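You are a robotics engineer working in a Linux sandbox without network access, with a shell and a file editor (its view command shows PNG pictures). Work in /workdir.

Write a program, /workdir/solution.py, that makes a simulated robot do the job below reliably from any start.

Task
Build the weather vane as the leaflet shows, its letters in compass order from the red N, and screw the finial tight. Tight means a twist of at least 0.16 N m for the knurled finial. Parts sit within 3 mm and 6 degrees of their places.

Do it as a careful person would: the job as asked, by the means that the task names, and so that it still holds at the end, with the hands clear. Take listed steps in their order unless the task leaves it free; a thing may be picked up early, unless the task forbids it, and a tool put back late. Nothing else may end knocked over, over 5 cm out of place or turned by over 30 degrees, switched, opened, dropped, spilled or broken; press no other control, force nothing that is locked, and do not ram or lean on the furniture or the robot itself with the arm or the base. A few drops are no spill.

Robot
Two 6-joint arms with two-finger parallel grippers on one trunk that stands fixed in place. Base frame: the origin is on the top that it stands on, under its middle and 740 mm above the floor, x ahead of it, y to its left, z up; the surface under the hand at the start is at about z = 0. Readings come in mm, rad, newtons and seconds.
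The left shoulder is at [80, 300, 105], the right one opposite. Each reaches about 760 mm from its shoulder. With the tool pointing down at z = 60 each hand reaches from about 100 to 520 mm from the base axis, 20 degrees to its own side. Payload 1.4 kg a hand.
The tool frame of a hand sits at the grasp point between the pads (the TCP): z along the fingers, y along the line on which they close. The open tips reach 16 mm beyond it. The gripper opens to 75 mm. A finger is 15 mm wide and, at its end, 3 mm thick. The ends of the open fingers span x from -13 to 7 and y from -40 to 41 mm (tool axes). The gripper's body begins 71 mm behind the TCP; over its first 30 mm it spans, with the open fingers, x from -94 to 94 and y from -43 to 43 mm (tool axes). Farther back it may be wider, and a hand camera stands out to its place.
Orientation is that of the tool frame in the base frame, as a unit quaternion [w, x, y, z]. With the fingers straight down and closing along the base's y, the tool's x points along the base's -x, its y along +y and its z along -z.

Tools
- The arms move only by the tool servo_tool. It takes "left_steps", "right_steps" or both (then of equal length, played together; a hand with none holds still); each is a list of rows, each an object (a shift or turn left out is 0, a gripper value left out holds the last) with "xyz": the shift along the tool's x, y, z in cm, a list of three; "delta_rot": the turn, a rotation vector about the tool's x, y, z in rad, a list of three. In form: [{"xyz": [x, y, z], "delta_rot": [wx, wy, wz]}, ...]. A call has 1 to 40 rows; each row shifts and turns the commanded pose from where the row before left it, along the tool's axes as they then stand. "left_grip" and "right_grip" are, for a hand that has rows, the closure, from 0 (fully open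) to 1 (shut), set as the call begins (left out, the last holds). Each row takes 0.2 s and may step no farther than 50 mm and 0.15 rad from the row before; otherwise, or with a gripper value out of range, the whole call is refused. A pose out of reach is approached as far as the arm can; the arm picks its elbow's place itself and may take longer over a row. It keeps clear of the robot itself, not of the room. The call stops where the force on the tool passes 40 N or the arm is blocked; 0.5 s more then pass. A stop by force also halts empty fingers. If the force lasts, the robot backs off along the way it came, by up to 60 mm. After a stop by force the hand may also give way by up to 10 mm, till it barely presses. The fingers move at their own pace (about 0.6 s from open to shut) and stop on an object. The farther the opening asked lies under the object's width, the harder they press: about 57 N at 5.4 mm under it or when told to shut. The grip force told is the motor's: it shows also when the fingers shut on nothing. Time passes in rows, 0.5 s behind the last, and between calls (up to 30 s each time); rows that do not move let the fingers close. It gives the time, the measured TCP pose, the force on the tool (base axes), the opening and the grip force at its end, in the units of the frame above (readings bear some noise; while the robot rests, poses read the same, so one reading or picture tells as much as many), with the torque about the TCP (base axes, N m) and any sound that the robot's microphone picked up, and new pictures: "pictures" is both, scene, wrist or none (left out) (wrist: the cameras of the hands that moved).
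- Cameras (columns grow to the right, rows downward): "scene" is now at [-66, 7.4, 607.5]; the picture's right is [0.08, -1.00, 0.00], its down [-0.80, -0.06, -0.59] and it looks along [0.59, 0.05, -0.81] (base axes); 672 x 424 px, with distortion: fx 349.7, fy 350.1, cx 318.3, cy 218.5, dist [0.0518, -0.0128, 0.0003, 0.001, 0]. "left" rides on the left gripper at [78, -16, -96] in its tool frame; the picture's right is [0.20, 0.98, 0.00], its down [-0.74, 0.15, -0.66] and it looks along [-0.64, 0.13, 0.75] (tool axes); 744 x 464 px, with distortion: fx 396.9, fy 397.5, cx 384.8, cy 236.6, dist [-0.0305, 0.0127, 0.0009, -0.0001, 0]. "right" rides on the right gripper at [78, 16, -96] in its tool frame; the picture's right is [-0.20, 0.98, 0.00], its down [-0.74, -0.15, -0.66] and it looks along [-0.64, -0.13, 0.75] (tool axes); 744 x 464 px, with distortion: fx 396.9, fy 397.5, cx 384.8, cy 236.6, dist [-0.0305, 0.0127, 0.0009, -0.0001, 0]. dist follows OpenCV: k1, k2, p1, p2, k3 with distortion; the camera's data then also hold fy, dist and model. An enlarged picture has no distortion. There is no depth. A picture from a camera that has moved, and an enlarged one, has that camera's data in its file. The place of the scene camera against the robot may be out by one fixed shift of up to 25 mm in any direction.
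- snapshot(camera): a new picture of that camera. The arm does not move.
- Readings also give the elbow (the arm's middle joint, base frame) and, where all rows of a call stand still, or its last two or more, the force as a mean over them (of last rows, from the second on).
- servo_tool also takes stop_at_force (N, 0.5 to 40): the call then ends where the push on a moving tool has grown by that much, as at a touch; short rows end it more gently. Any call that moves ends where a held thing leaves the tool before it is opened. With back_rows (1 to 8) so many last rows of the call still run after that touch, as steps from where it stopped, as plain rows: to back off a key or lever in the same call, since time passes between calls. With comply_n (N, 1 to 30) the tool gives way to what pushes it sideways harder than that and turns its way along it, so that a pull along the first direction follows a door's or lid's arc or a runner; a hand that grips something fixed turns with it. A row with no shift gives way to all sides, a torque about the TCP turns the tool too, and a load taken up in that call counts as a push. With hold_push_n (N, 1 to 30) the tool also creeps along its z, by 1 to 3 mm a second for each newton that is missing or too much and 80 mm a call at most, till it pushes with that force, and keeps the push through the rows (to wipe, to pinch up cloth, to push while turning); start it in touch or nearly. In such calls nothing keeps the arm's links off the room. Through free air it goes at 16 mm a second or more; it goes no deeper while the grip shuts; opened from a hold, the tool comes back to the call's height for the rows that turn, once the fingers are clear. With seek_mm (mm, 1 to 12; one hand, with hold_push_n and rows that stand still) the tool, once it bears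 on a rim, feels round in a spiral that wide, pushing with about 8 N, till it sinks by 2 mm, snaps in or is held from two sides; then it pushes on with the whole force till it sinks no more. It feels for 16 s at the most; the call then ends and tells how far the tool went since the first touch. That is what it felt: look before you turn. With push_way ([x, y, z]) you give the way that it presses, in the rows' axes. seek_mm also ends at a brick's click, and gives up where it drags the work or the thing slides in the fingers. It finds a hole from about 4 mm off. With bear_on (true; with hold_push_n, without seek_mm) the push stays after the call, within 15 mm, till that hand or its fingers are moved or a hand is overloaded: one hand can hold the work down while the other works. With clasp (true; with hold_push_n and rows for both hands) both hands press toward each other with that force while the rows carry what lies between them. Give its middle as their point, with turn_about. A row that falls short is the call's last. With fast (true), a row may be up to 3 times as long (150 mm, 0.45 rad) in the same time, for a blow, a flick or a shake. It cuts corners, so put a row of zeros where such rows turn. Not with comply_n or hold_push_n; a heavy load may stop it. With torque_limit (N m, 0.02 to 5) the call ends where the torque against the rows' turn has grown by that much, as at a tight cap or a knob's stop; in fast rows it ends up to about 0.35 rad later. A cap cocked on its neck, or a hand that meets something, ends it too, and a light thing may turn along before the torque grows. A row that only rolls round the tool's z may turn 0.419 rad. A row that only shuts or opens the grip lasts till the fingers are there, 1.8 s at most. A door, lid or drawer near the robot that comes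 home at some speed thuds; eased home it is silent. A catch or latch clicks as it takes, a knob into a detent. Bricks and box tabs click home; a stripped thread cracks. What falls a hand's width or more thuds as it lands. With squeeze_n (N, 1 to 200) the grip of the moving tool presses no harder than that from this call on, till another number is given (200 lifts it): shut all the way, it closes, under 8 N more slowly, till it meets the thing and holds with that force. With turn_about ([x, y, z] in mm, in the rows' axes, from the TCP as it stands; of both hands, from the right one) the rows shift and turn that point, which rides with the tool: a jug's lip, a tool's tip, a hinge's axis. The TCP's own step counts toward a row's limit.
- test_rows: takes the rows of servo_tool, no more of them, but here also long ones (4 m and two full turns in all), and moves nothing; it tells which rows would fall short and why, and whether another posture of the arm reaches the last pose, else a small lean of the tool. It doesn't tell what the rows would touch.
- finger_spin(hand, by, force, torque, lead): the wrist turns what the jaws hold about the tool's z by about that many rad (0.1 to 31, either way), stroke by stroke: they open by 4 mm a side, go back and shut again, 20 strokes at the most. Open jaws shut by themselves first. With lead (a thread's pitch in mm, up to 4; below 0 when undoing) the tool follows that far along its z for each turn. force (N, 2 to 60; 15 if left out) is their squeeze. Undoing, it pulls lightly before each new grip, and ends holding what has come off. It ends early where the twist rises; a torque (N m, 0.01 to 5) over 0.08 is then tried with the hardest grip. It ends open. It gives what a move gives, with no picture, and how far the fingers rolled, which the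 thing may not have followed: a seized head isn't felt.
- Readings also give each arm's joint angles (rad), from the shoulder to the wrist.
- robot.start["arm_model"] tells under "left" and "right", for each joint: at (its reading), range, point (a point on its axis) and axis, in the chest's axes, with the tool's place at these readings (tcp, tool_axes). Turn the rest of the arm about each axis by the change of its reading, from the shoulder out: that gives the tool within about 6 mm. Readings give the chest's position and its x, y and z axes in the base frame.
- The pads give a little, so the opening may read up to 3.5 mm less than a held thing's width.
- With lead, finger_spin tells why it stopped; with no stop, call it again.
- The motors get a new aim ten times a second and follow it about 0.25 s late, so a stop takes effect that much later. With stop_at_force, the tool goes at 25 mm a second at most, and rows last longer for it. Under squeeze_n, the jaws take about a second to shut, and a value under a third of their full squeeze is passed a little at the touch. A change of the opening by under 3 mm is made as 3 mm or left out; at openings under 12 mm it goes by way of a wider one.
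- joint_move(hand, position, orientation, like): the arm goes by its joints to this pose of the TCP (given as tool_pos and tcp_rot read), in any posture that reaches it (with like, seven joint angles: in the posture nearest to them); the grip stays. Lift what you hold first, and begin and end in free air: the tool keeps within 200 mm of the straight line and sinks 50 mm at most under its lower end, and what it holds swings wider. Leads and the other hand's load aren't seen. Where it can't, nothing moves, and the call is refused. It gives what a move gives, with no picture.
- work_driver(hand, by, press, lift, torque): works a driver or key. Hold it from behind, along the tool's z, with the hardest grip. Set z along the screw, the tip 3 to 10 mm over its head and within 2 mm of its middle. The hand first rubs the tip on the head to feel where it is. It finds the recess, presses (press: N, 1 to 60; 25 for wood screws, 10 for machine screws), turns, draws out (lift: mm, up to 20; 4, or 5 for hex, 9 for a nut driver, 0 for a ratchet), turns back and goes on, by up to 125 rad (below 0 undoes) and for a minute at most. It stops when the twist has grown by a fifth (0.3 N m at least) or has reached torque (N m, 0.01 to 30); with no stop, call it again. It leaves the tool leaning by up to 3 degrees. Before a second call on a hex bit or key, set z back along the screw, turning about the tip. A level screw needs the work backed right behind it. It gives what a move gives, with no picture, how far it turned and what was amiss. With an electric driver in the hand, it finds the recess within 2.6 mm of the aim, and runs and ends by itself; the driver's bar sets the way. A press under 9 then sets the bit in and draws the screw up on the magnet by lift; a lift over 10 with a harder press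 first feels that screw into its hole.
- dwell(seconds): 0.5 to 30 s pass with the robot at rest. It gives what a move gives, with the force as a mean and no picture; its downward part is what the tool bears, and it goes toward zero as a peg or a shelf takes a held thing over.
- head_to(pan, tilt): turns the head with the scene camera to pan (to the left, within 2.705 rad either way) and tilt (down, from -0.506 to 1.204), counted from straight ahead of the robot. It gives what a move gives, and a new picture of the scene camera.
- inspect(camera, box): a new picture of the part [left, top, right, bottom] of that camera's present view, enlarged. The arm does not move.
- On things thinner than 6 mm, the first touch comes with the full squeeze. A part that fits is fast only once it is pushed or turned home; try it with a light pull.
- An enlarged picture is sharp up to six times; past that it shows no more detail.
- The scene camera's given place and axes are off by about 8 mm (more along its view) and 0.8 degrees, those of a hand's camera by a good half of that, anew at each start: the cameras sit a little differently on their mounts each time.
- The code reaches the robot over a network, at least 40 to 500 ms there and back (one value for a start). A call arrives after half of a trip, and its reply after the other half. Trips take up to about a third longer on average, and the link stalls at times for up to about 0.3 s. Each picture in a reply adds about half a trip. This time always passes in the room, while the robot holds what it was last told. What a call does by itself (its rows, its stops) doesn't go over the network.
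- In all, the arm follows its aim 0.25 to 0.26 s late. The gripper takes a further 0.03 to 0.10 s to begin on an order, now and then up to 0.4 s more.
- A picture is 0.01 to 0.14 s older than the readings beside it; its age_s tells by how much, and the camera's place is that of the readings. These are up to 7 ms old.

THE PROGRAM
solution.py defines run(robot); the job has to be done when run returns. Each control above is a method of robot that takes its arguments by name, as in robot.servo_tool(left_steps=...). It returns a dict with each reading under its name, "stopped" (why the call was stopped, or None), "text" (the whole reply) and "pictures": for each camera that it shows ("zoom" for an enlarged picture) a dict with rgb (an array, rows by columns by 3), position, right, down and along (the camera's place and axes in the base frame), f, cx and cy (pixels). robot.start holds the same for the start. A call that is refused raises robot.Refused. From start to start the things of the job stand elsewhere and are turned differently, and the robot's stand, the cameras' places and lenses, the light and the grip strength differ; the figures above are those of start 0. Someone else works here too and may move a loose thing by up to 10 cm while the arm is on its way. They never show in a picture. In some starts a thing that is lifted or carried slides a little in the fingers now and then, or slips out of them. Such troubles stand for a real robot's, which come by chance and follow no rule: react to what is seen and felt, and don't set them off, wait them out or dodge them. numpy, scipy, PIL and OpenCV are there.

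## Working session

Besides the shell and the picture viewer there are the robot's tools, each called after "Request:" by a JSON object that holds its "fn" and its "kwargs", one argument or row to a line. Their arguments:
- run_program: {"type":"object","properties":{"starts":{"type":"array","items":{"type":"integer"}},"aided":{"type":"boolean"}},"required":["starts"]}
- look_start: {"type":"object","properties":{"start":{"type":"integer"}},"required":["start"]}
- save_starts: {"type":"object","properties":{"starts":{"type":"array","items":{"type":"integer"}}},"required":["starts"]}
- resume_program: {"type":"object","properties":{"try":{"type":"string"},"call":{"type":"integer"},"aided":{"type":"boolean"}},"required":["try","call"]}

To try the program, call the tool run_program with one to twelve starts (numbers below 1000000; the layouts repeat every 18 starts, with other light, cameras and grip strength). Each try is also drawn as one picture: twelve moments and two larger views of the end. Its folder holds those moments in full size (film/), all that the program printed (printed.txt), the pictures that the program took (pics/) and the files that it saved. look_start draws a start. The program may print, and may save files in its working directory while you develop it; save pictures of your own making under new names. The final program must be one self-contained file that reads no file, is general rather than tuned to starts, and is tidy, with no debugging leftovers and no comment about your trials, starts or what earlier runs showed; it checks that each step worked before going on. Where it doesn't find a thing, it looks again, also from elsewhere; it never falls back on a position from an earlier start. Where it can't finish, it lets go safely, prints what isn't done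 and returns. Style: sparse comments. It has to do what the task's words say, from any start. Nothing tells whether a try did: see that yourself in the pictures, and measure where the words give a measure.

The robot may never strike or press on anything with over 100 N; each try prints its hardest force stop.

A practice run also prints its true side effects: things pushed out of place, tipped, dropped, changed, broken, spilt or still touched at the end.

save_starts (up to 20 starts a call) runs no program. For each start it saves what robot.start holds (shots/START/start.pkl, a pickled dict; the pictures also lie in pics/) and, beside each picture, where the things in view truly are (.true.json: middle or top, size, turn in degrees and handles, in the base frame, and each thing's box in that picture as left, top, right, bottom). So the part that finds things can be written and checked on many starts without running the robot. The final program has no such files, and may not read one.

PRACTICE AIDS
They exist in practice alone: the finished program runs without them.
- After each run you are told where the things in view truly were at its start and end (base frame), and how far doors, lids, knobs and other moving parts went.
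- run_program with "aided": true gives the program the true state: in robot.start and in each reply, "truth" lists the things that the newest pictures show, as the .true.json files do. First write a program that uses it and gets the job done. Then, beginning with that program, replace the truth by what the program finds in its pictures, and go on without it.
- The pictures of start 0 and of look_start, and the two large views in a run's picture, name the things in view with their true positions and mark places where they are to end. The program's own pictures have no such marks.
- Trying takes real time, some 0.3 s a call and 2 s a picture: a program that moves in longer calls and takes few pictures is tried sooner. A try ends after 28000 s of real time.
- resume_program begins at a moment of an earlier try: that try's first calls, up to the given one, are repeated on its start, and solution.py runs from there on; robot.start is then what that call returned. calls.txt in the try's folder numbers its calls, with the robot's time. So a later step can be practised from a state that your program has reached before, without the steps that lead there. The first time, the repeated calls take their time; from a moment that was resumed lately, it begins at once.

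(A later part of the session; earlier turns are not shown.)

Request:
{"fn": "run_program", "kwargs": {
  "starts": [37,39,42,44,45,46]
}}

```text
start 37: the program ran to its end; ended at 977 s after 705 calls; force stops 0; side effects: vane letter rack tipped; vane south is still touched; picture: runs/029_start37/film.png
truly, at the start (base frame, mm): weather vane foot middle [380.0, 16.0, 126.0], turned -83.0 degrees; long sleeve middle [546.0, -42.0, 25.0], turned -59.0 degrees; four-way hub middle [183.0, 66.0, 11.0], turned 79.0 degrees; north letter middle [383.0, 338.0, 44.0], turned 58.0 degrees; east letter middle [274.0, 406.0, 44.0], turned 58.0 degrees; south letter middle [437.0, 304.0, 44.0], turned 58.0 degrees; west letter middle [328.0, 372.0, 44.0], turned 58.0 degrees; long sleeve middle [610.0, 50.0, 25.0], turned -78.0 degrees; three-way hub middle [330.0, -156.0, 11.0], turned 75.0 degrees; wind cup middle [526.0, -270.0, 23.0], turned 36.0 degrees; wind cup middle [252.0, -292.0, 9.0], turned 91.0 degrees; wind cup middle [371.0, 152.0, 9.0], turned 149.0 degrees; brass sleeve middle [243.0, 32.0, 20.0], turned -160.0 degrees; copper fish pointer middle [501.0, 5.0, 16.0], turned 89.0 degrees; knurled finial middle [260.0, 171.0, 14.0], turned -2.0 degrees; wind cup rack middle [418.0, -266.0, 22.0], turned -91.0 degrees
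truly, at the end (base frame, mm): weather vane foot middle [380.0, 16.0, 126.0], turned -83.0 degrees; long sleeve middle [380.0, 16.0, 55.0], turned -113.0 degrees; four-way hub middle [380.0, 15.0, 91.0], turned -83.0 degrees; north letter middle [387.0, -45.0, 114.0], turned -83.0 degrees; east letter middle [320.0, 8.0, 114.0], turned -173.0 degrees; south letter middle [12.0, 644.0, 258.0], turned 100.0 degrees; west letter middle [440.0, 22.0, 114.0], turned 7.0 degrees; long sleeve middle [610.0, 50.0, 25.0], turned -78.0 degrees; three-way hub middle [330.0, -156.0, 11.0], turned 75.0 degrees; wind cup middle [526.0, -270.0, 23.0], turned 36.0 degrees; wind cup middle [252.0, -292.0, 9.0], turned 91.0 degrees; wind cup middle [178.0, 265.0, 9.0], turned -158.0 degrees; brass sleeve middle [243.0, 32.0, 20.0], turned -160.0 degrees; copper fish pointer middle [234.0, -138.0, 16.0], turned 35.0 degrees; knurled finial middle [260.0, 174.0, 14.0], turned 88.0 degrees; letter rack middle [-9.0, 607.0, 162.0], turned 98.0 degrees
The left hand is not clear: there is no place for the south letter
Stopped: there is no place for the south letter.
Not fitted: long sleeve, three-way hub, brass sleeve, fish pointer, finial, south letter, wind cup, wind cup, wind cup - the finial is not tight.

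start 39: the program ran to its end; ended at 797 s after 619 calls; force stops 0; side effects: vane letter rack tipped; vane south is still touched; picture: runs/029_start39/film.png
truly, at the start (base frame, mm): weather vane foot middle [334.0, 30.0, 126.0], turned -83.0 degrees; long sleeve middle [226.0, 144.0, 25.0], turned -114.0 degrees; four-way hub middle [80.0, 95.0, 11.0], turned -176.0 degrees; north letter middle [305.0, 360.0, 44.0], turned 84.0 degrees; east letter middle [177.0, 372.0, 44.0], turned 84.0 degrees; south letter middle [368.0, 353.0, 44.0], turned 84.0 degrees; west letter middle [241.0, 366.0, 44.0], turned 84.0 degrees; long sleeve middle [561.0, 122.0, 25.0], turned -25.0 degrees; three-way hub middle [380.0, 169.0, 11.0], turned -69.0 degrees; wind cup middle [212.0, -249.0, 9.0], turned -136.0 degrees; wind cup middle [192.0, -116.0, 9.0], turned -146.0 degrees; wind cup middle [494.0, -96.0, 9.0], turned 108.0 degrees; brass sleeve middle [295.0, 153.0, 20.0], turned 165.0 degrees; copper fish pointer middle [578.0, -249.0, 16.0], turned 97.0 degrees; knurled finial middle [544.0, 55.0, 14.0], turned 44.0 degrees; wind cup rack middle [380.0, -274.0, 22.0], turned -94.0 degrees
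truly, at the end (base frame, mm): weather vane foot middle [334.0, 29.0, 126.0], turned -83.0 degrees; long sleeve middle [226.0, 144.0, 25.0], turned -114.0 degrees; four-way hub middle [334.0, 29.0, 91.0], turned -28.0 degrees; north letter middle [280.0, 57.0, 113.0], turned 152.0 degrees; south letter middle [-2.0, 644.0, 267.0], turned 100.0 degrees; west letter middle [304.0, -24.0, 113.0], turned -118.0 degrees; long sleeve middle [334.0, 29.0, 55.0], turned -144.0 degrees; three-way hub middle [324.0, 166.0, 11.0], turned -79.0 degrees; wind cup middle [212.0, -249.0, 9.0], turned -136.0 degrees; wind cup middle [183.0, 229.0, 9.0], turned -146.0 degrees; wind cup middle [494.0, -96.0, 9.0], turned 108.0 degrees; brass sleeve middle [295.0, 153.0, 20.0], turned 165.0 degrees; copper fish pointer middle [578.0, -249.0, 16.0], turned 97.0 degrees; knurled finial middle [607.0, -116.0, 21.0], turned -71.0 degrees; letter rack middle [21.0, 614.0, 168.0], turned 100.0 degrees
The left hand is not clear: there is no place for the south letter
Stopped: there is no place for the south letter.
Not fitted: long sleeve, three-way hub, brass sleeve, fish pointer, finial, east letter, south letter, wind cup, wind cup, wind cup - the finial is not tight.

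start 42: the program ran to its end; ended at 609 s after 400 calls; force stops 0; side effects: vane south is still touched; picture: runs/029_start42/film.png
truly, at the start (base frame, mm): weather vane foot middle [235.0, -16.0, 126.0], turned 109.0 degrees; long sleeve middle [545.0, -100.0, 25.0], turned -105.0 degrees; four-way hub middle [370.0, 26.0, 11.0], turned 82.0 degrees; north letter middle [326.0, 203.0, 44.0], turned 91.0 degrees; east letter middle [198.0, 202.0, 44.0], turned 91.0 degrees; south letter middle [390.0, 204.0, 44.0], turned 91.0 degrees; west letter middle [262.0, 202.0, 44.0], turned 91.0 degrees; long sleeve middle [451.0, -122.0, 25.0], turned 122.0 degrees; three-way hub middle [388.0, -74.0, 11.0], turned -96.0 degrees; wind cup middle [350.0, -207.0, 9.0], turned 123.0 degrees; wind cup middle [176.0, -300.0, 9.0], turned -65.0 degrees; wind cup middle [459.0, -423.0, 21.0], turned -134.0 degrees; brass sleeve middle [414.0, -170.0, 20.0], turned 43.0 degrees; copper fish pointer middle [569.0, -373.0, 16.0], turned -91.0 degrees; knurled finial middle [271.0, -296.0, 14.0], turned 115.0 degrees; wind cup rack middle [426.0, -409.0, 22.0], turned -96.0 degrees
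truly, at the end (base frame, mm): weather vane foot middle [243.0, -29.0, 126.0], turned 95.0 degrees; long sleeve middle [545.0, -100.0, 25.0], turned -105.0 degrees; four-way hub middle [243.0, -29.0, 91.0], turned 32.0 degrees; north letter middle [247.0, 62.0, 52.0], turned 75.0 degrees; east letter middle [123.0, 94.0, 52.0], turned 75.0 degrees; south letter middle [22.0, 654.0, 267.0], turned 98.0 degrees; west letter middle [185.0, 78.0, 51.0], turned 75.0 degrees; long sleeve middle [242.0, -29.0, 55.0], turned -175.0 degrees; three-way hub middle [452.0, -52.0, 11.0], turned -23.0 degrees; wind cup middle [350.0, -207.0, 9.0], turned 123.0 degrees; wind cup middle [176.0, -300.0, 9.0], turned -65.0 degrees; wind cup middle [459.0, -423.0, 21.0], turned -134.0 degrees; brass sleeve middle [414.0, -170.0, 20.0], turned 43.0 degrees; copper fish pointer middle [569.0, -373.0, 16.0], turned -91.0 degrees; knurled finial middle [271.0, -296.0, 14.0], turned 115.0 degrees
The left hand is not clear: there is no place for the south letter
Stopped: there is no place for the south letter.
Not fitted: long sleeve, three-way hub, brass sleeve, fish pointer, finial, north letter, east letter, south letter, west letter, wind cup, wind cup, wind cup - the finial is not tight.

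start 44: the program ran to its end; ended at 2413 s after 1509 calls; force stops 0; side effects: none; picture: runs/029_start44/film.png
truly, at the start (base frame, mm): weather vane foot middle [291.0, 96.0, 126.0], turned -89.0 degrees; long sleeve middle [442.0, 466.0, 25.0], turned -165.0 degrees; four-way hub middle [355.0, 226.0, 11.0], turned -141.0 degrees; north letter middle [367.0, 374.0, 44.0], turned 90.0 degrees; east letter middle [239.0, 373.0, 44.0], turned 90.0 degrees; south letter middle [431.0, 374.0, 44.0], turned 90.0 degrees; west letter middle [303.0, 374.0, 44.0], turned 90.0 degrees; long sleeve middle [214.0, -13.0, 25.0], turned 113.0 degrees; three-way hub middle [232.0, 217.0, 11.0], turned -67.0 degrees; wind cup middle [335.0, -266.0, 9.0], turned 167.0 degrees; wind cup middle [145.0, 50.0, 9.0], turned 151.0 degrees; wind cup middle [426.0, 35.0, 9.0], turned -33.0 degrees; brass sleeve middle [432.0, 114.0, 20.0], turned 52.0 degrees; copper fish pointer middle [580.0, -233.0, 16.0], turned 160.0 degrees; knurled finial middle [193.0, -76.0, 14.0], turned -22.0 degrees; letter rack middle [335.0, 354.0, 16.0], turned 90.0 degrees
truly, at the end (base frame, mm): weather vane foot middle [260.0, 109.0, 126.0], turned -123.0 degrees; long sleeve middle [259.0, 109.0, 55.0], turned 123.0 degrees; four-way hub middle [260.0, 109.0, 91.0], turned 22.0 degrees; north letter middle [283.0, 53.0, 114.0], turned -68.0 degrees; east letter middle [204.0, 87.0, 114.0], turned -158.0 degrees; south letter middle [237.0, 166.0, 114.0], turned 112.0 degrees; long sleeve middle [260.0, 110.0, 127.0], turned 104.0 degrees; three-way hub middle [260.0, 106.0, 163.0], turned -82.0 degrees; wind cup middle [308.0, 140.0, 178.0], turned 38.0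 degrees; wind cup middle [262.0, 53.0, 178.0], turned -82.0 degrees; wind cup middle [209.0, 136.0, 178.0], turned 158.0 degrees; brass sleeve middle [260.0, 110.0, 194.0], turned -24.0 degrees; copper fish pointer middle [257.0, 116.0, 227.0], turned -68.0 degrees; knurled finial middle [260.0, 109.0, 263.0], turned -110.0 degrees; amber gift box middle [130.0, -950.0, 11.0], turned -10.0 degrees
The weather vane is built and its finial is tight.

start 45: the program ran to its end; ended at 1273 s after 829 calls; force stops 0; side effects: vane rotor is still touched; picture: runs/029_start45/film.png
truly, at the start (base frame, mm): weather vane foot middle [154.0, 71.0, 126.0], turned -67.0 degrees; long sleeve middle [186.0, 230.0, 25.0], turned 58.0 degrees; four-way hub middle [327.0, 151.0, 11.0], turned -154.0 degrees; north letter middle [443.0, 287.0, 44.0], turned 82.0 degrees; east letter middle [316.0, 303.0, 44.0], turned 82.0 degrees; south letter middle [506.0, 278.0, 44.0], turned 82.0 degrees; west letter middle [379.0, 295.0, 44.0], turned 82.0 degrees; long sleeve middle [406.0, 69.0, 25.0], turned 135.0 degrees; three-way hub middle [501.0, -134.0, 11.0], turned 8.0 degrees; wind cup middle [452.0, -61.0, 9.0], turned -10.0 degrees; wind cup middle [241.0, -58.0, 9.0], turned 138.0 degrees; wind cup middle [348.0, -76.0, 9.0], turned 143.0 degrees; brass sleeve middle [402.0, -190.0, 20.0], turned 133.0 degrees; copper fish pointer middle [488.0, -409.0, 9.0], turned 42.0 degrees; knurled finial middle [504.0, 32.0, 14.0], turned -146.0 degrees; letter rack middle [409.0, 271.0, 16.0], turned 82.0 degrees
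truly, at the end (base frame, mm): weather vane foot middle [156.0, 72.0, 126.0], turned -68.0 degrees; long sleeve middle [156.0, 71.0, 55.0], turned 10.0 degrees; four-way hub middle [155.0, 71.0, 91.0], turned -80.0 degrees; north letter middle [96.0, 61.0, 114.0], turned -170.0 degrees; east letter middle [145.0, 131.0, 114.0], turned 100.0 degrees; south letter middle [215.0, 82.0, 114.0], turned 10.0 degrees; west letter middle [165.0, 12.0, 114.0], turned -80.0 degrees; long sleeve middle [156.0, 71.0, 127.0], turned 16.0 degrees; wind cup middle [447.0, -51.0, 9.0], turned -6.0 degrees; wind cup middle [252.0, -367.0, 9.0], turned 70.0 degrees; wind cup middle [348.0, -76.0, 9.0], turned 143.0 degrees; brass sleeve middle [402.0, -190.0, 20.0], turned 133.0 degrees; copper fish pointer middle [488.0, -409.0, 9.0], turned 42.0 degrees; knurled finial middle [504.0, 32.0, 14.0], turned -146.0 degrees
The left hand is not clear: there is no place for the three-way hub
Stopped: there is no place for the three-way hub.
Not fitted: three-way hub, brass sleeve, fish pointer, finial, wind cup, wind cup, wind cup - the finial is not tight.

start 46: the program ran to its end; ended at 2203 s after 1197 calls; force stops 0; side effects: none; picture: runs/029_start46/film.png
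truly, at the start (base frame, mm): weather vane foot middle [195.0, 18.0, 126.0], turned 118.0 degrees; long sleeve middle [349.0, 51.0, 25.0], turned -91.0 degrees; four-way hub middle [142.0, 181.0, 11.0], turned -23.0 degrees; north letter middle [362.0, 229.0, 44.0], turned 98.0 degrees; east letter middle [235.0, 210.0, 44.0], turned 99.0 degrees; south letter middle [425.0, 238.0, 44.0], turned 99.0 degrees; west letter middle [298.0, 219.0, 44.0], turned 99.0 degrees; long sleeve middle [489.0, -141.0, 25.0], turned 58.0 degrees; three-way hub middle [394.0, -478.0, 11.0], turned -72.0 degrees; wind cup middle [187.0, -233.0, 9.0], turned -120.0 degrees; wind cup middle [345.0, -69.0, 9.0], turned 150.0 degrees; wind cup middle [470.0, -88.0, 9.0], turned -59.0 degrees; brass sleeve middle [314.0, -15.0, 20.0], turned -158.0 degrees; copper fish pointer middle [625.0, -311.0, 23.0], turned 3.0 degrees; knurled finial middle [181.0, -146.0, 14.0], turned 112.0 degrees; wind cup rack middle [473.0, -294.0, 22.0], turned -101.0 degrees
truly, at the end (base frame, mm): weather vane foot middle [195.0, 18.0, 126.0], turned 118.0 degrees; long sleeve middle [196.0, 18.0, 127.0], turned -123.0 degrees; four-way hub middle [195.0, 18.0, 91.0], turned -31.0 degrees; north letter middle [247.0, -13.0, 114.0], turned -31.0 degrees; east letter middle [164.0, -34.0, 114.0], turned -121.0 degrees; south letter middle [143.0, 50.0, 114.0], turned 149.0 degrees; west letter middle [226.0, 70.0, 114.0], turned 59.0 degrees; long sleeve middle [196.0, 18.0, 55.0], turned 71.0 degrees; three-way hub middle [198.0, 16.0, 163.0], turned -34.0 degrees; wind cup middle [239.0, -18.0, 178.0], turned -34.0 degrees; wind cup middle [142.0, -2.0, 178.0], turned -154.0 degrees; wind cup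 middle [204.0, 74.0, 178.0], turned 86.0 degrees; brass sleeve middle [196.0, 18.0, 194.0], turned -133.0 degrees; copper fish pointer middle [195.0, 11.0, 227.0], turned 85.0 degrees; knurled finial middle [195.0, 18.0, 263.0], turned -96.0 degrees
The weather vane is built and its finial is tight.
```

```bash
cd /workdir && for k in 37 39 42 44 45 46; do echo == $k; grep -E " (TROUBLE|STOP|END) " runs/029_start$k/log.txt | cut -c1-150; done; cat dev/rg.sh dev/sh.py
```

```text
== 37
305s c183 i59 TROUBLE the fingers missed the fish pointer
773s c434 i185 TROUBLE the east letter lies otherwise than was thought
1038s c581 i270 TROUBLE the south letter is not seen in the fingers
1064s c600 i271 TROUBLE there is no place for the south letter
1077s c615 i272 TROUBLE there is no place for the south letter
1090s c630 i273 TROUBLE there is no place for the south letter
1102s c645 i274 TROUBLE there is no place for the south letter
1117s c660 i275 TROUBLE there is no place for the south letter
1130s c675 i276 TROUBLE there is no place for the south letter
1144s c690 i277 TROUBLE there is no place for the south letter
1159s c705 i278 TROUBLE there is no place for the south letter
1159s c705 i278 END there is no place for the south letter 924
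== 39
403s c288 i104 STOP stopped in row 7 (right hand): the held thing left the tool; the commanded pose is now the measured one [-0.9 -0.37 2.44 1.16 -0.6
404s c289 i104 TROUBLE the right arm did not get where it was sent: stopped in row 7 (right hand): the held thing left the tool; the commanded pose is
430s c307 i107 TROUBLE the finial is not where it was seen
776s c482 i189 TROUBLE the south letter is not seen in the fingers
856s c512 i217 TROUBLE the south letter is not seen in the fingers
894s c529 i218 TROUBLE there is no place for the south letter
911s c544 i219 TROUBLE there is no place for the south letter
925s c559 i220 TROUBLE there is no place for the south letter
939s c574 i221 TROUBLE there is no place for the south letter
955s c589 i222 TROUBLE there is no place for the south letter
971s c604 i223 TROUBLE there is no place for the south letter
986s c619 i224 TROUBLE there is no place for the south letter
986s c619 i224 END there is no place for the south letter 751.5
== 42
176s c62 i22 TROUBLE the long sleeve is not where it was seen
243s c132 i43 TROUBLE the four-way hub is not where it was
497s c280 i171 TROUBLE the south letter is not seen in the fingers
602s c306 i198 TROUBLE the south letter is not seen in the fingers
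630s c322 i199 TROUBLE there is no place for the south letter
654s c335 i200 TROUBLE there is no place for the south letter
676s c348 i201 TROUBLE there is no place for the south letter
697s c361 i202 TROUBLE there is no place for the south letter
721s c374 i203 TROUBLE there is no place for the south letter
742s c387 i204 TROUBLE there is no place for the south letter
764s c400 i205 TROUBLE there is no place for the south letter
764s c400 i205 END there is no place for the south letter 561.6
== 44
233s c121 i64 STOP stopped in row 1 (left hand): the held thing left the tool; the commanded pose is now the measured one [-1.06 0.89 1.02 0.99 0.66 -
233s c122 i64 TROUBLE the left arm did not get where it was sent: stopped in row 1 (left hand): the held thing left the tool; the commanded pose is no
689s c399 i231 TROUBLE the four-way hub is not seen after its turn
1486s c966 i496 STOP stopped in row 6 (right hand): the held thing left the tool; the commanded pose is now the measured one [0.95 -0.39 2.39 -0.51 -0
1486s c967 i496 TROUBLE the right arm did not get where it was sent: stopped in row 6 (right hand): the held thing left the tool; the commanded pose i
1612s c1087 i562 TROUBLE the fish pointer lies otherwise than was thought
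2281s c1410 i644 STOP stopped in row 27 (left hand): the held thing left the tool; the commanded pose is now the measured one [-0.38 -0.23 1.65 1.16 0
2293s c1415 i644 STOP stopped in row 10 (left hand): the held thing left the tool; the commanded pose is now the measured one [-0.38 -0.23 1.65 1.16 0
2305s c1420 i644 STOP stopped in row 15 (left hand): the held thing left the tool; the commanded pose is now the measured one [-0.38 -0.23 1.65 1.16 0
2312s c1426 i645 TROUBLE the finial is not seen on the mast
2317s c1428 i645 STOP None [1.78 0.06 1.18 1.26 0.02 0.01] [-1.06 -0.29 1.53 1.47 -0.87 -1.19] (-0.02 0.12 -0.1)
2318s c1429 i645 TROUBLE the left arm did not get where it was sent: None
2375s c1472 i655 STOP stopped in row 9 (right hand): the torque grew by the amount asked; the commanded pose is now the measured one [1.3 0.41 0.92 1.
2385s c1479 i656 STOP stopped in row 9 (right hand): the torque grew by the amount asked; the commanded pose is now the measured one [1.05 0.09 1.41 0
2410s c1492 i658 STOP stopped in row 12 (right hand): the torque grew by the amount asked; the commanded pose is now the measured one [1.05 0.09 1.41 
2427s c1509 i659 END None 2411.3
== 45
256s c134 i46 STOP None [1.29 -0.23 2.08 0.42 -0.08 -0.08] [1.3 -0.31 2.01 0.21 -0.11 -0.06] (-0.11 0.1 0)
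257s c135 i46 TROUBLE the right arm did not get where it was sent: None
338s c197 i73 TROUBLE the fingers missed the wind cup
1100s c617 i264 STOP None [-1.11 -0.69 2.26 0.76 0.16 0.17] [-1.1 -0.76 2.17 0.53 0.2 0.15] (0.04 0.2 0.04)
1101s c618 i264 TROUBLE the left arm did not get where it was sent: None
1304s c735 i366 TROUBLE the three-way hub does not go in
1329s c751 i367 TROUBLE there is no place for the three-way hub
1344s c764 i368 TROUBLE there is no place for the three-way hub
1358s c777 i369 TROUBLE there is no place for the three-way hub
1372s c790 i370 TROUBLE there is no place for the three-way hub
1384s c803 i371 TROUBLE there is no place for the three-way hub
1394s c816 i372 TROUBLE there is no place for the three-way hub
1406s c829 i373 TROUBLE there is no place for the three-way hub
1407s c829 i373 END there is no place for the three-way hub 1222.3
== 46
121s c50 i14 TROUBLE the fish pointer is not where it was seen
1899s c1148 i392 STOP stopped in row 8 (left hand): the torque grew by the amount asked; the commanded pose is now the measured one [-0.81 -0.18 1.56 
1908s c1156 i393 STOP stopped in row 8 (left hand): the torque grew by the amount asked; the commanded pose is now the measured one [-1.27 -0.4 1.79 0
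1933s c1171 i395 STOP stopped in row 9 (left hand): the torque grew by the amount asked; the commanded pose is now the measured one [-1.27 -0.4 1.79 0
1944s c1179 i396 STOP stopped in row 9 (left hand): the torque grew by the amount asked; the commanded pose is now the measured one [-1.27 -0.4 1.79 0
1964s c1197 i397 END None 2196.8
#!/bin/bash
# rg.sh RUN from to [omit]: log lines by image index
awk -v a=$2 -v b=$3 '{n=substr($3,2)+0} n>=a && n<=b' /workdir/runs/$1*/log.txt | grep -v -E " (${4:-review|CHECKPOINT}) " | cut -d' ' -f2- | cut -c1-${W:-220}
import sys,cv2,glob,numpy as np
d=sys.argv[1]; ims=[]
for n in sys.argv[2:]:
    im=cv2.imread(glob.glob(f'/workdir/runs/{d}*/i{int(n):03d}_*.jpg')[0]); cv2.putText(im,n,(4,16),0,0.6,(0,0,255),2); ims.append(im)
W=max(i.shape[1] for i in ims)
out=np.vstack([np.pad(i,((0,0),(0,W-i.shape[1]),(0,0))) for i in ims])
if W>1600: out=cv2.resize(out,None,fx=1600/W,fy=1600/W,interpolation=cv2.INTER_AREA)
cv2.imwrite('/tmp/m.png',out)
```

```bash
cd /workdir && dev/rg.sh 029_start42 140 199 | cut -c1-200 | tail -70
```

```text
c273 i140 measure ((south  (0.59/145 0.65/128 0.24/168))) ([0.13 0.42 -1.33 0.38] [-0.14 -0.01 0.22 0.25] [-2.11 0 -3.22 2.76])
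c273 i141 measure ((south  (0.34/146 0.33/159 0.20/57))) ([1.57 0.68 -3 1.81] [0.22 -0.34 1.97 0.58] [3.88 -2.2 -1.85 1.81])
c273 i142 measure ((south  (0.29/257 0.49/130 0.14/260))) ([-0.26 0.32 -0.93 0.19] [-0.08 0.12 0.49 0.25] [2.85 0.13 4.78 4.37])
c273 i143 measure ((south  (0.14/208 0.13/257 0.17/160))) ([1.32 0.51 -2.58 2.2] [0.03 -0.2 1.6 0.74] [7.2 -2.85 -8.56 4.75])
c273 i144 measure ((south  (0.11/339 0.37/120 0.22/220))) ([-0.29 0.37 -0.85 0.31] [0.61 -0.06 0.58 0.63] [5.67 0.46 4.93 6.83])
c273 i145 measure ((south  (0.18/338 0.27/290 0.05/172))) ([0.03 0.38 -1.11 0.64] [-0.67 0.19 0.08 0.29] [6.25 -1.1 -5.87 3.3])
c273 i146 measure ((south  (0.30/142 0.46/110 0.14/85))) ([-0.57 0.28 -0.39 0.45] [-0.01 -0.04 0.01 0.34] [-1.98 1.05 -6.78 5.71])
c273 i147 measure ((south  (0.28/145 0.30/174 0.23/94))) ([-0.41 0.29 -0.46 0.48] [-0.1 -0.06 0.3 0.34] [5.83 -1.63 -5.02 6.45])
c273 i148 measure ((south  (0.29/169 0.31/161 0.17/263))) ([0.1 0.4 -1.22 0.69] [-0.28 -0.04 0.64 0.27] [5 -0.47 0.11 3.01])
c273 i149 measure ((south  (0.36/160 0.31/181 0.10/105))) ([-0.69 0.19 -0.1 0.43] [-0.74 0.33 -0.3 0.52] [5.94 -3.74 -4.76 9.67])
c273 i150 measure ((south  (0.23/146 0.18/195 0.20/168))) ([-0.74 0.26 -0.18 0.32] [-0.04 0.29 -0.19 0.38] [-3.29 -0.74 -8.59 3.18])
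c273 i151 measure ((south  (0.22/263 0.32/184 0.19/128))) ([0.12 0.38 -1.15 0.66] [-0.08 0.01 0.67 0.29] [4.97 -3.4 -1.04 7.17])
c273 i152 measure ((south  (0.52/135 0.65/137 0.31/163)) (four-w (0.68/489 0.10/89 0.78/339)) (foot (0.76/397 0.27/167 0.95/40)) (long s (0.90/37 0.00/0 0.84/73))) ([0.31 0.12 0.19 0.71] [0.28 0.07 -1
c273 i153 off [18.9 -3.12 11] [-2.03 9.49 0.64] [0.28 0.26 0.23]
c277 i153 measure ((south  (0.25/130 0.08/106 0.10/79)) (four-w (0.18/489 0.08/117 0.62/340)) (foot (0.29/395 0.42/132 0.93/34)) (long s (0.26/39 0.00/0 0.99/64))) ([0.43 0.28 -3.36 0.79] [0.51 2.6 -1
c277 i154 measure ((south  (0.22/129 0.02/105 0.00/70)) (four-w (0.41/495 0.14/87 0.82/346)) (foot (0.29/410 0.38/140 0.93/34)) (long s (0.88/38 0.00/0 0.95/67))) ([0.3 0.32 -3.11 1.35] [4.21 0.46 -5.
c277 i155 measure ((south  (0.22/129 0.11/111 0.06/68)) (four-w (0.39/491 0.09/107 0.81/346)) (foot (0.31/404 0.37/148 0.92/34)) (long s (0.84/37 0.00/0 0.93/68))) ([-0.46 -1.02 -4.39 2.99] [4.64 0.65
c280 i156 measure ((south  (0.31/128 0.21/104 0.27/96))) ([-0.11 -0.69 -2.17 0.31] [0.57 -0.33 1.38 0.66] [0.88 -4.29 -1.43 0.67])
c280 i157 measure ((south  (0.27/135 0.00/112 0.10/252))) ([-1.35 -0.96 -0.08 0.45] [-0.21 0.08 -0.46 0.24] [1.16 -3.26 -4.86 6.65])
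c280 i158 measure ((south  (0.26/148 0.00/80 0.14/174))) ([-2.38 -1.11 1.29 0.47] [1.1 -0.03 -0.84 0.5] [4.61 -0.4 0.25 10.1])
c280 i159 measure ((south  (0.30/125 0.12/117 0.09/200))) ([-2.44 -1.07 1.23 0.47] [1.5 -0.07 -0.44 0.68] [2.42 -0.88 -7.62 17.1])
c280 i160 measure ((south  (0.18/140 0.20/81 0.20/24))) ([-2.51 -1.17 1.76 0.22] [0.26 0.12 -1.46 0.55] [-0.33 -3.23 -8.99 4.12])
c280 i161 measure ((south  (0.43/131 0.11/138 0.08/151))) ([-3.11 -1.24 2.64 0.62] [-0.18 0.17 -2.41 1.23] [8.4 -1.66 -1.35 12.2])
c280 i162 measure ((south  (0.24/212 0.13/191 0.11/53))) ([-0.34 -0.72 -1.91 0.25] [0.3 -0.19 1.09 0.39] [6.84 2.29 -18.6 3.56])
c280 i163 measure ((south  (0.19/102 0.20/57 0.14/88))) ([-0.97 -1.15 0.86 0.53] [0.4 0.04 -0.62 0.39] [-1.38 -0.5 1.8 3.91])
c280 i164 measure ((south  (0.20/133 0.12/149 0.00/17))) ([-0.51 -0.71 -1.56 0.31] [0.07 -0.01 0.55 0.26] [-11.7 -0.54 -2.58 1.4])
c280 i165 measure ((south  (0.31/146 0.17/101 0.17/232))) ([-0.69 -0.77 -1.27 0.21] [-0.39 0.07 0.05 0.23] [1.56 -3.84 1.41 3.69])
c280 i166 measure ((south  (0.23/112 0.07/88 0.07/86))) ([-2.24 -1.1 1.11 0.28] [1.05 -0.14 -0.7 0.71] [-4.84 -3.79 2.29 4.81])
c280 i167 measure ((south  (0.33/158 0.26/111 0.15/227))) ([0.88 -0.59 -3.51 0.85] [0.46 -0.4 2.53 0.95] [3.82 -0.3 -10.9 1.81])
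c280 i168 measure ((south  (0.33/112 0.04/100 0.14/52))) ([-0.09 -0.72 -2.15 0.31] [0.37 -0.31 1.31 0.54] [-2.79 -2.64 -6.52 2.92])
c280 i169 measure ((south  (0.21/145 0.18/245 0.10/255))) ([0.59 -0.66 -3.14 1] [1.87 -0.99 3.19 1.71] [1.56 -0.83 -13.4 4.81])
c280 i170 measure ((south  (0.17/183 0.11/103 0.12/67))) ([-0.89 -1.02 -0.63 1.05] [-0.07 0.01 0.23 0.09] [2.09 -3.92 -8.87 6.44])
c280 i171 TROUBLE the south letter is not seen in the fingers
c296 i171 turn four-way hub -24.2 180.9 18.3
c296 i172 DELIVER peg 7.92 0
c296 i172 post right 0 
c299 i172 locate left 0.69 2 2 [3.78 1.67]
c301 i173 locate left 0.76 6 6 [6.39 1.49]
c304 i174 turn four-way hub 1.15 48.7 6.38
c304 i174 measure ((south  (0.00/0 0.12/129)) (four-w (0.94/78 0.93/55)) (foot (0.64/61 0.99/137)) (long s (1.00/7 0.00/0))) ([0.63 0.03 0.72 0.53] [0.17 -0.37 0.08 1.39] [-0.15 -0.36 -0 0] [-1.17 -0.
c304 i175 measure ((south  (0.00/0 0.12/129)) (four-w (0.94/78 0.92/55)) (foot (0.60/61 1.00/137)) (long s (1.00/7 0.00/0))) ([0.57 0.01 0.61 0.58] [0.16 -0.3 0.09 1.37] [-0.14 -0.45 -0 0] [-1.17 -0.2
c304 i176 measure ((south  (0.00/0 0.12/129)) (four-w (0.94/78 0.92/55)) (foot (0.60/61 1.00/137)) (long s (1.00/7 0.00/0))) ([0.57 0.01 0.61 0.58] [0.16 -0.3 0.09 1.37] [-0.14 -0.45 -0 0] [-1.17 -0.2
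c304 i177 measure ((south  (0.00/0 0.10/135)) (four-w (0.94/78 0.92/55)) (foot (0.60/61 1.00/137)) (long s (1.00/7 0.00/0))) ([0.57 0.01 0.61 0.58] [0.16 -0.3 0.09 1.37] [-0.14 -0.45 -0 0] [0.56 0.01 
c304 i178 measure ((south  (0.00/0 0.09/133)) (four-w (0.94/78 0.92/55)) (foot (0.60/61 1.00/137)) (long s (1.00/7 0.00/0))) ([0.57 0.01 0.61 0.58] [0.16 -0.3 0.09 1.37] [-0.14 -0.45 -0 0] [1.21 0.2 0
c304 i179 measure ((south  (0.00/0 0.13/133)) (four-w (0.94/78 0.92/55)) (foot (0.60/61 1.00/137)) (long s (1.00/7 0.00/0))) ([0.57 0.01 0.61 0.58] [0.16 -0.3 0.09 1.37] [-0.14 -0.45 -0 0] [-1.58 -0.6
c304 i180 measure ((south  (0.00/0 0.06/124)) (four-w (0.94/78 0.92/55)) (foot (0.60/61 1.00/137)) (long s (1.00/7 0.00/0))) ([0.57 0.01 0.61 0.58] [0.16 -0.3 0.09 1.37] [-0.14 -0.45 -0 0] [0.59 -0.79
c304 i181 measure ((south  (0.00/0 0.05/134)) (four-w (0.94/78 0.92/55)) (foot (0.60/61 1.00/137)) (long s (1.00/7 0.00/0))) ([0.57 0.01 0.61 0.58] [0.16 -0.3 0.09 1.37] [-0.14 -0.45 -0 0] [-0.38 0.01
c304 i182 measure ((south  (0.00/0 0.09/140)) (four-w (0.94/78 0.92/55)) (foot (0.60/61 1.00/137)) (long s (1.00/7 0.00/0))) ([0.57 0.01 0.61 0.58] [0.16 -0.3 0.09 1.37] [-0.14 -0.45 -0 0] [0.85 0.27 
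c306 i183 measure ((south  (0.00/0 0.00/239))) ([0 0 0 0] [0.44 -0.64 0.37 13.9])
c306 i184 measure ((south  (0.00/0 0.21/131))) ([0 0 0 0] [-4.25 -0.65 -2.4 6.76])
c306 i185 measure ((south  (0.00/0 0.03/275))) ([0 0 0 0] [3.21 -0.44 3.88 20.6])
c306 i186 measure ((south  (0.00/0 0.19/129))) ([0 0 0 0] [0.31 -0.73 3.95 5.26])
c306 i187 measure ((south  (0.00/0 0.10/96))) ([0 0 0 0] [-7.49 -1.68 -0.51 7.11])
c306 i188 measure ((south  (0.00/7 0.18/92))) ([0 0 0 0] [-4.17 -0.66 -2.21 2.4])
c306 i189 measure ((south  (0.00/0 0.02/142))) ([0 0 0 0] [1.52 -1.23 2.93 9.43])
c306 i190 measure ((south  (0.00/0 0.17/90))) ([0 0 0 0] [7.36 1.36 1.8 1.66])
c306 i191 measure ((south  (0.00/0 0.13/225))) ([0 0 0 0] [-0.41 -0.52 0.71 2.47])
c306 i192 measure ((south  (0.00/0 0.08/207))) ([0 0 0 0] [4.43 -2.58 4.88 10.3])
c306 i193 measure ((south  (0.00/0 0.38/129))) ([0 0 0 0] [-9.29 -3.03 -6.65 4.66])
c306 i194 measure ((south  (0.00/0 0.14/132))) ([0 0 0 0] [0.7 -0.06 0.14 6.91])
c306 i195 measure ((south  (0.00/0 0.14/138))) ([0 0 0 0] [-5.65 -2.94 -1.11 9.81])
c306 i196 measure ((south  (0.09/31 0.22/269))) ([-0.75 -0.95 -0.23 0.2] [-1.35 2.66 -1.81 5.56])
c306 i197 measure ((south  (0.00/0 0.05/149))) ([0 0 0 0] [-2.72 -1.92 0.91 3.19])
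c306 i198 TROUBLE the south letter is not seen in the fingers
c322 i198 turn four-way hub -1.24 179.5 18.3
c322 i199 TROUBLE there is no place for the south letter
c335 i199 turn four-way hub 1.05 182.7 18.1
```

View /workdir/runs/029_start42/film.png

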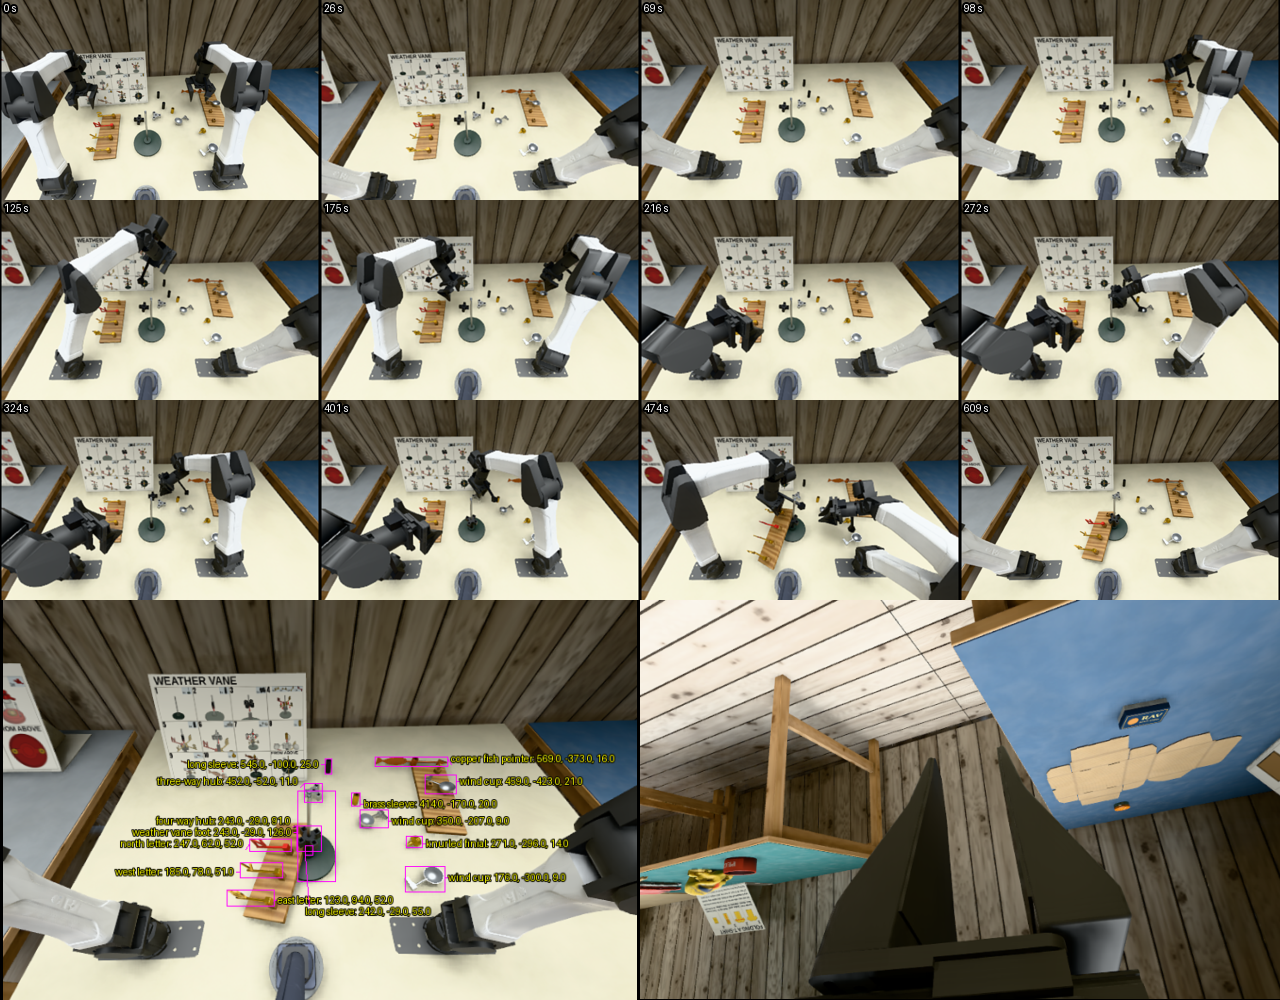

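```bash
cd /workdir && for k in 37 39 42; do echo == $k; grep -n -E "PLAN south|width|pick miss|DELIVER" runs/029_start$k/log.txt | tail -8 | cut -c1-150; done; W=260 dev/rg.sh 029_start42 100 125
```

```text
== 37
382:904s c517 i213 PLAN south letter left peg 9.04 6 0 -135
392:928s c530 i221 pick miss [1.25 -1.06 -0.24]
398:952s c537 i223 PLAN south letter left peg 7.48 6 0 -45
407:976s c547 i230 pick miss [0.73 -1.66 -1.52]
413:992s c554 i232 PLAN south letter left peg 4.52 6 0 0
428:1009s c565 i244 pick miss [-0.1 0.88 -2.8]
429:1011s c567 i244 width 4.9 [1.25 2.45 -0.48]
432:1017s c572 i245 DELIVER peg 0.8 0
== 39
266:612s c408 i141 DELIVER peg 3.27 0
286:659s c435 i150 PLAN south letter left peg 8.47 6 0 90
293:680s c445 i155 pick miss [1.88 -0.09 2.47]
299:706s c452 i157 PLAN south letter left peg 4.44 6 0 0
308:733s c466 i163 pick miss [0.1 0.02 -1.05]
309:736s c468 i163 width 5 [-0.95 -0.51 0.14]
312:743s c473 i164 DELIVER peg 1.88 0
355:813s c499 i190 DELIVER peg 5.75 0
== 42
147:358s c214 i74 pick miss [0.59 -0.15 1.46]
148:359s c216 i74 width 14.3 [0.56 -0.62 2.46]
150:364s c219 i75 DELIVER lay 5.42 0
155:383s c228 i78 PLAN south letter left peg 1.42 6 0 0
172:407s c244 i92 pick miss [-0.06 0.58 0.41]
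173:409s c246 i92 width 5.1 [0.72 -0.6 -0.35]
184:414s c249 i102 DELIVER peg 0.5 0
275:563s c296 i172 DELIVER peg 7.92 0
c249 i100 measure ((south  (0.14/402 0.34/326))) ([-1.1 -0.39 -1.12 0.38] [9.52 -2.73 -8.06 2.62])
c249 i101 measure ((south  (0.69/156 0.67/106))) ([-1.15 -0.4 -1.07 0.44] [-0.43 -1.24 0.14 11.4])
c249 i102 DELIVER peg 0.5 0
c249 i102 post right 38 0.55
c251 i102 locate left 0.35 8 1 [5.07 1.13]
c255 i103 turn four-way hub -1.15 184.1 40.7
c255 i103 measure ((south  (0.61/139 0.74/102 0.22/65)) (four-w (0.64/480 0.19/279 0.76/341)) (foot (0.75/390 0.37/318 1.00/40)) (long s (0.98/36 1.00/6 0.91/33))) ([-2.32 4.44 -3.27 0.55] [-0 -1.63 -2.11 0.64] [0.2 -0.25 -0.1 2.77] [0.17 -0.12 0 0] [0.5 -0.18
c255 i104 measure ((south  (0.65/136 0.75/102 0.09/75)) (four-w (0.64/486 0.20/285 0.77/341)) (foot (0.75/390 0.37/318 1.00/40)) (long s (0.97/36 1.00/6 0.96/32))) ([-2.31 4.47 -3.2 0.53] [0.24 -2.06 -2.79 0.74] [0.16 -0.23 -0.23 2.67] [0.22 -0.11 0 0] [0.48 -
c255 i105 measure ((south  (0.66/136 0.76/102 0.15/66)) (four-w (0.65/480 0.22/279 0.81/327)) (foot (0.75/390 0.37/318 1.00/42)) (long s (0.97/36 1.00/6 0.93/32))) ([-2.3 4.48 -3.21 0.53] [0.2 -1.97 -2.77 0.72] [0.16 -0.23 -0.23 2.7] [0.22 -0.11 0 0] [0.46 -0.
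c255 i106 measure ((south  (0.75/138 0.78/103 0.11/76)) (four-w (0.65/480 0.20/285 0.79/326)) (foot (0.75/390 0.37/317 1.00/40)) (long s (0.98/36 1.00/6 0.96/33))) ([-2.25 4.53 -3.3 0.57] [0.1 -2.03 -2.55 0.73] [0.17 -0.22 -0.22 2.68] [0.2 -0.12 0 0] [-0.41 0.
c255 i107 measure ((south  (0.46/150 0.69/112 0.21/69)) (four-w (0.65/480 0.18/286 0.78/329)) (foot (0.75/390 0.37/317 1.00/42)) (long s (0.97/36 1.00/6 0.96/32))) ([-2.16 4.61 -3.21 0.55] [0.03 -2.07 -2.82 0.74] [0.18 -0.23 -0.26 2.66] [0.24 -0.11 0 0] [1.9 -
c255 i108 measure ((south  (0.70/135 0.82/111 0.18/81)) (four-w (0.65/480 0.20/281 0.78/341)) (foot (0.75/390 0.37/318 1.00/40)) (long s (0.97/36 1.00/6 0.96/32))) ([-2.25 4.52 -3.25 0.54] [0.17 -2.02 -2.68 0.73] [0.17 -0.23 -0.24 2.7] [0.22 -0.11 0 0] [1.17 0
c255 i109 measure ((south  (0.40/145 0.68/94 0.27/65)) (four-w (0.64/486 0.19/288 0.79/334)) (foot (0.75/390 0.37/318 1.00/42)) (long s (0.97/36 1.00/6 0.93/32))) ([-2.23 4.54 -3.23 0.54] [0.09 -2.07 -2.9 0.74] [0.18 -0.22 -0.25 2.69] [0.22 -0.11 0 0] [0.85 -0
c255 i110 measure ((south  (0.27/144 0.73/100 0.25/66)) (four-w (0.65/480 0.19/291 0.78/341)) (foot (0.75/390 0.36/317 1.00/42)) (long s (0.97/36 1.00/6 0.96/32))) ([-2.19 4.59 -3.26 0.55] [0.02 -2.07 -2.7 0.73] [0.18 -0.23 -0.25 2.69] [0.22 -0.11 0 0] [-0.01 
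c255 i111 measure ((south  (0.62/141 0.48/100 0.10/90)) (four-w (0.65/480 0.20/275 0.78/334)) (foot (0.75/390 0.36/320 1.00/42)) (long s (0.97/36 1.00/6 0.96/33))) ([-2.15 4.6 -3.37 0.59] [-0.06 -2.04 -2.52 0.73] [0.19 -0.23 -0.24 2.71] [0.22 -0.11 0 0] [-0.19
c255 i112 off [15.5 -1.09 15.3] [-4.99 0.65 2.33] [0.28 0.33 0.25]
c259 i112 measure ((south  (0.55/146 0.88/113 0.22/94)) (four-w (0.60/483 0.15/231 0.86/314)) (foot (0.75/399 0.35/276 0.93/40)) (long s (0.89/36 0.03/15 0.91/45))) ([1 0.82 0.86 0.34] [0.01 0.03 0.15 0.32] [-0.15 -0.47 -0.05 2.86] [-0.15 -0.08 0 0.01] [1.42 0
c259 i113 measure ((south  (0.79/141 0.86/110 0.33/103)) (four-w (0.61/480 0.16/226 0.80/319)) (foot (0.75/399 0.37/276 0.95/40)) (long s (0.89/36 0.03/15 0.76/50))) ([1.1 0.8 0.48 0.34] [-0 -0.18 -0.18 0.28] [-0.02 -0.2 0.15 1.95] [-0.15 -0.08 0 0.01] [2.5 0.
c259 i114 measure ((south  (0.79/141 0.87/110 0.33/103)) (four-w (0.61/480 0.14/221 0.81/319)) (foot (0.75/399 0.37/276 1.00/40)) (long s (0.89/36 0.03/15 0.77/50))) ([1.14 0.81 0.45 0.32] [-0.12 -0.11 -0.19 0.26] [-0.03 -0.21 0.12 1.99] [-0.16 -0.08 0 0.01] [
c259 i115 off [13.9 -3.18 12.7] [-2.36 3.6 2.01] [0.24 0.24 0.23]
c263 i115 measure ((south  (0.32/143 0.50/108 0.21/94)) (four-w (0.57/489 0.13/178 0.87/325)) (foot (0.79/400 0.31/235 0.94/40)) (long s (0.96/36 0.00/14 0.85/63))) ([0.08 0.46 0.09 0.36] [0.39 -0.46 -0.17 0.16] [-0.2 -0.19 0.17 2.68] [-0.05 0.02 0 0.01] [-0.7
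c263 i116 measure ((south  (0.34/141 0.46/109 0.06/70)) (four-w (0.57/490 0.15/181 0.83/333)) (foot (0.79/400 0.31/233 0.93/40)) (long s (0.96/36 0.00/14 0.79/61))) ([0.03 0.5 0.42 0.43] [1.02 0.32 2.4 1.13] [-0.22 -0.28 0.03 3.05] [-0.03 0.03 0 0] [-0.81 0.86
c263 i117 measure ((south  (0.34/141 0.46/109 0.06/70)) (four-w (0.57/490 0.15/181 0.83/333)) (foot (0.79/400 0.31/233 0.93/40)) (long s (0.96/36 0.00/14 0.79/61))) ([0.03 0.5 0.42 0.43] [1.02 0.32 2.4 1.13] [-0.22 -0.28 0.03 3.05] [-0.03 0.03 0 0] [-0.81 0.86
c266 i118 measure ((south  (0.59/156 0.46/144 0.33/98))) ([0.37 0.07 0.81 0.71] [-0.29 -0.18 -0.39 0.2] [1.37 0.34 -10.8 8.75])
c266 i119 measure ((south  (0.66/152 0.79/133 0.38/127))) ([0.88 0.23 0.28 0.81] [0.44 -0.44 0.16 0.46] [-1.17 0.35 -3.24 1.64])
c266 i120 measure ((south  (0.26/243 0.38/207 0.05/135))) ([1.22 0.23 -0.57 1.51] [0.09 -0.03 0.71 0.44] [4.17 2.95 2.05 12.7])
c266 i121 measure ((south  (0.39/176 0.69/138 0.16/153))) ([0.13 -0.02 0.57 0.76] [0.37 0.07 -0.22 0.18] [-0.46 0.02 3.54 4.39])
c266 i122 measure ((south  (0.18/231 0.29/241 0.13/117))) ([0.22 0.06 0.79 0.51] [-0.28 0.03 -0.33 0.2] [1.45 6 -6.76 9.89])
c266 i123 measure ((south  (0.12/389 0.40/138 0.18/130))) ([0.71 0.1 0.03 1.27] [-0.49 0.13 -0.09 0.32] [-1.86 2.69 7.07 4.96])
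c266 i124 measure ((south  (0.13/253 0.23/221 0.05/132))) ([0.8 0.2 0.19 1.21] [-0.18 -0.09 0.31 0.33] [2.22 6.65 -2.49 4.34])
c266 i125 measure ((south  (0.11/315 0.36/124 0.17/197))) ([0.45 0.02 0.35 0.22] [0.14 0.06 0.11 0.21] [0.67 0.01 -3.47 3.82])
```

```bash
cd /workdir && python dev/sh.py 029_start42 91 92 101 && dev/rg.sh 029_start39 163 165 | cut -c1-250;  dev/rg.sh 029_start37 243 246 | cut -c1-250; sed -n '245,252p' runs/029_start42/calls.txt | cut -c1-300
```

```text
c466 i163 pick miss [0.1 0.02 -1.05]
c468 i163 width 5 [-0.95 -0.51 0.14]
c471 i163 measure ((south  (0.61/117 0.77/141))) ([-0.43 -0.32 -0.47 0.33] [-0.86 -0.23 -0.1 6.42])
c473 i164 turn four-way hub -1.24 897.7 4.67
c473 i164 DELIVER peg 1.88 0
c473 i164 post right 41 0.82
c475 i164 locate left 0.47 6 2 [3.79 1.13]
c479 i165 turn four-way hub 1.15 117.1 -22.6
c479 i165 measure ((south  (0.15/268 0.11/142 0.21/402)) (four-w (0.09/319 0.04/52 0.14/291)) (foot (0.08/337 0.21/172 0.96/56)) (long s (0.05/14 0.00/0 0.64/43))) ([1.82 2.5 3.72 4.54] [-0.3 0.81 -0.08 0.52] [-0.22 0.28
c565 i243 measure ((south  (0.67/314 0.73/269))) ([-0.05 2.9 -0.21 0.54] [0.17 -0.14 -0.49 0.68])
c565 i244 pick miss [-0.1 0.88 -2.8]
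c567 i244 width 4.9 [1.25 2.45 -0.48]
c570 i244 measure ((south  (0.67/302 0.63/213))) ([-1.28 0.57 -1.9 0.81] [1.36 -0.3 -0.25 3.98])
c572 i245 turn four-way hub -1.24 1190.2 -243.2
c572 i245 DELIVER peg 0.8 0
c572 i245 post right 38 2.62
c574 i245 locate left 0.38 4 1 [2.44 0.36]
c578 i246 turn four-way hub 12.6 -73.2 -143.4
c578 i246 measure ((south  (0.25/189 0.06/183 0.24/126)) (four-w (0.09/282 0.07/132 0.14/279)) (foot (0.76/313 0.11/175 0.70/128)) (long s (0.49/54 0.02/20 0.12/15))) ([0.91 1.62 -1.95 3.54] [0.05 -0.49 1.52 0.05] [0.08 
245 430.8 s servo_tool
246 433.1 s servo_tool
247 435.2 s servo_tool
248 435.4 s inspect
249 435.6 s inspect
250 440.4 s servo_tool
251 440.6 s inspect
252 443.4 s servo_tool
```

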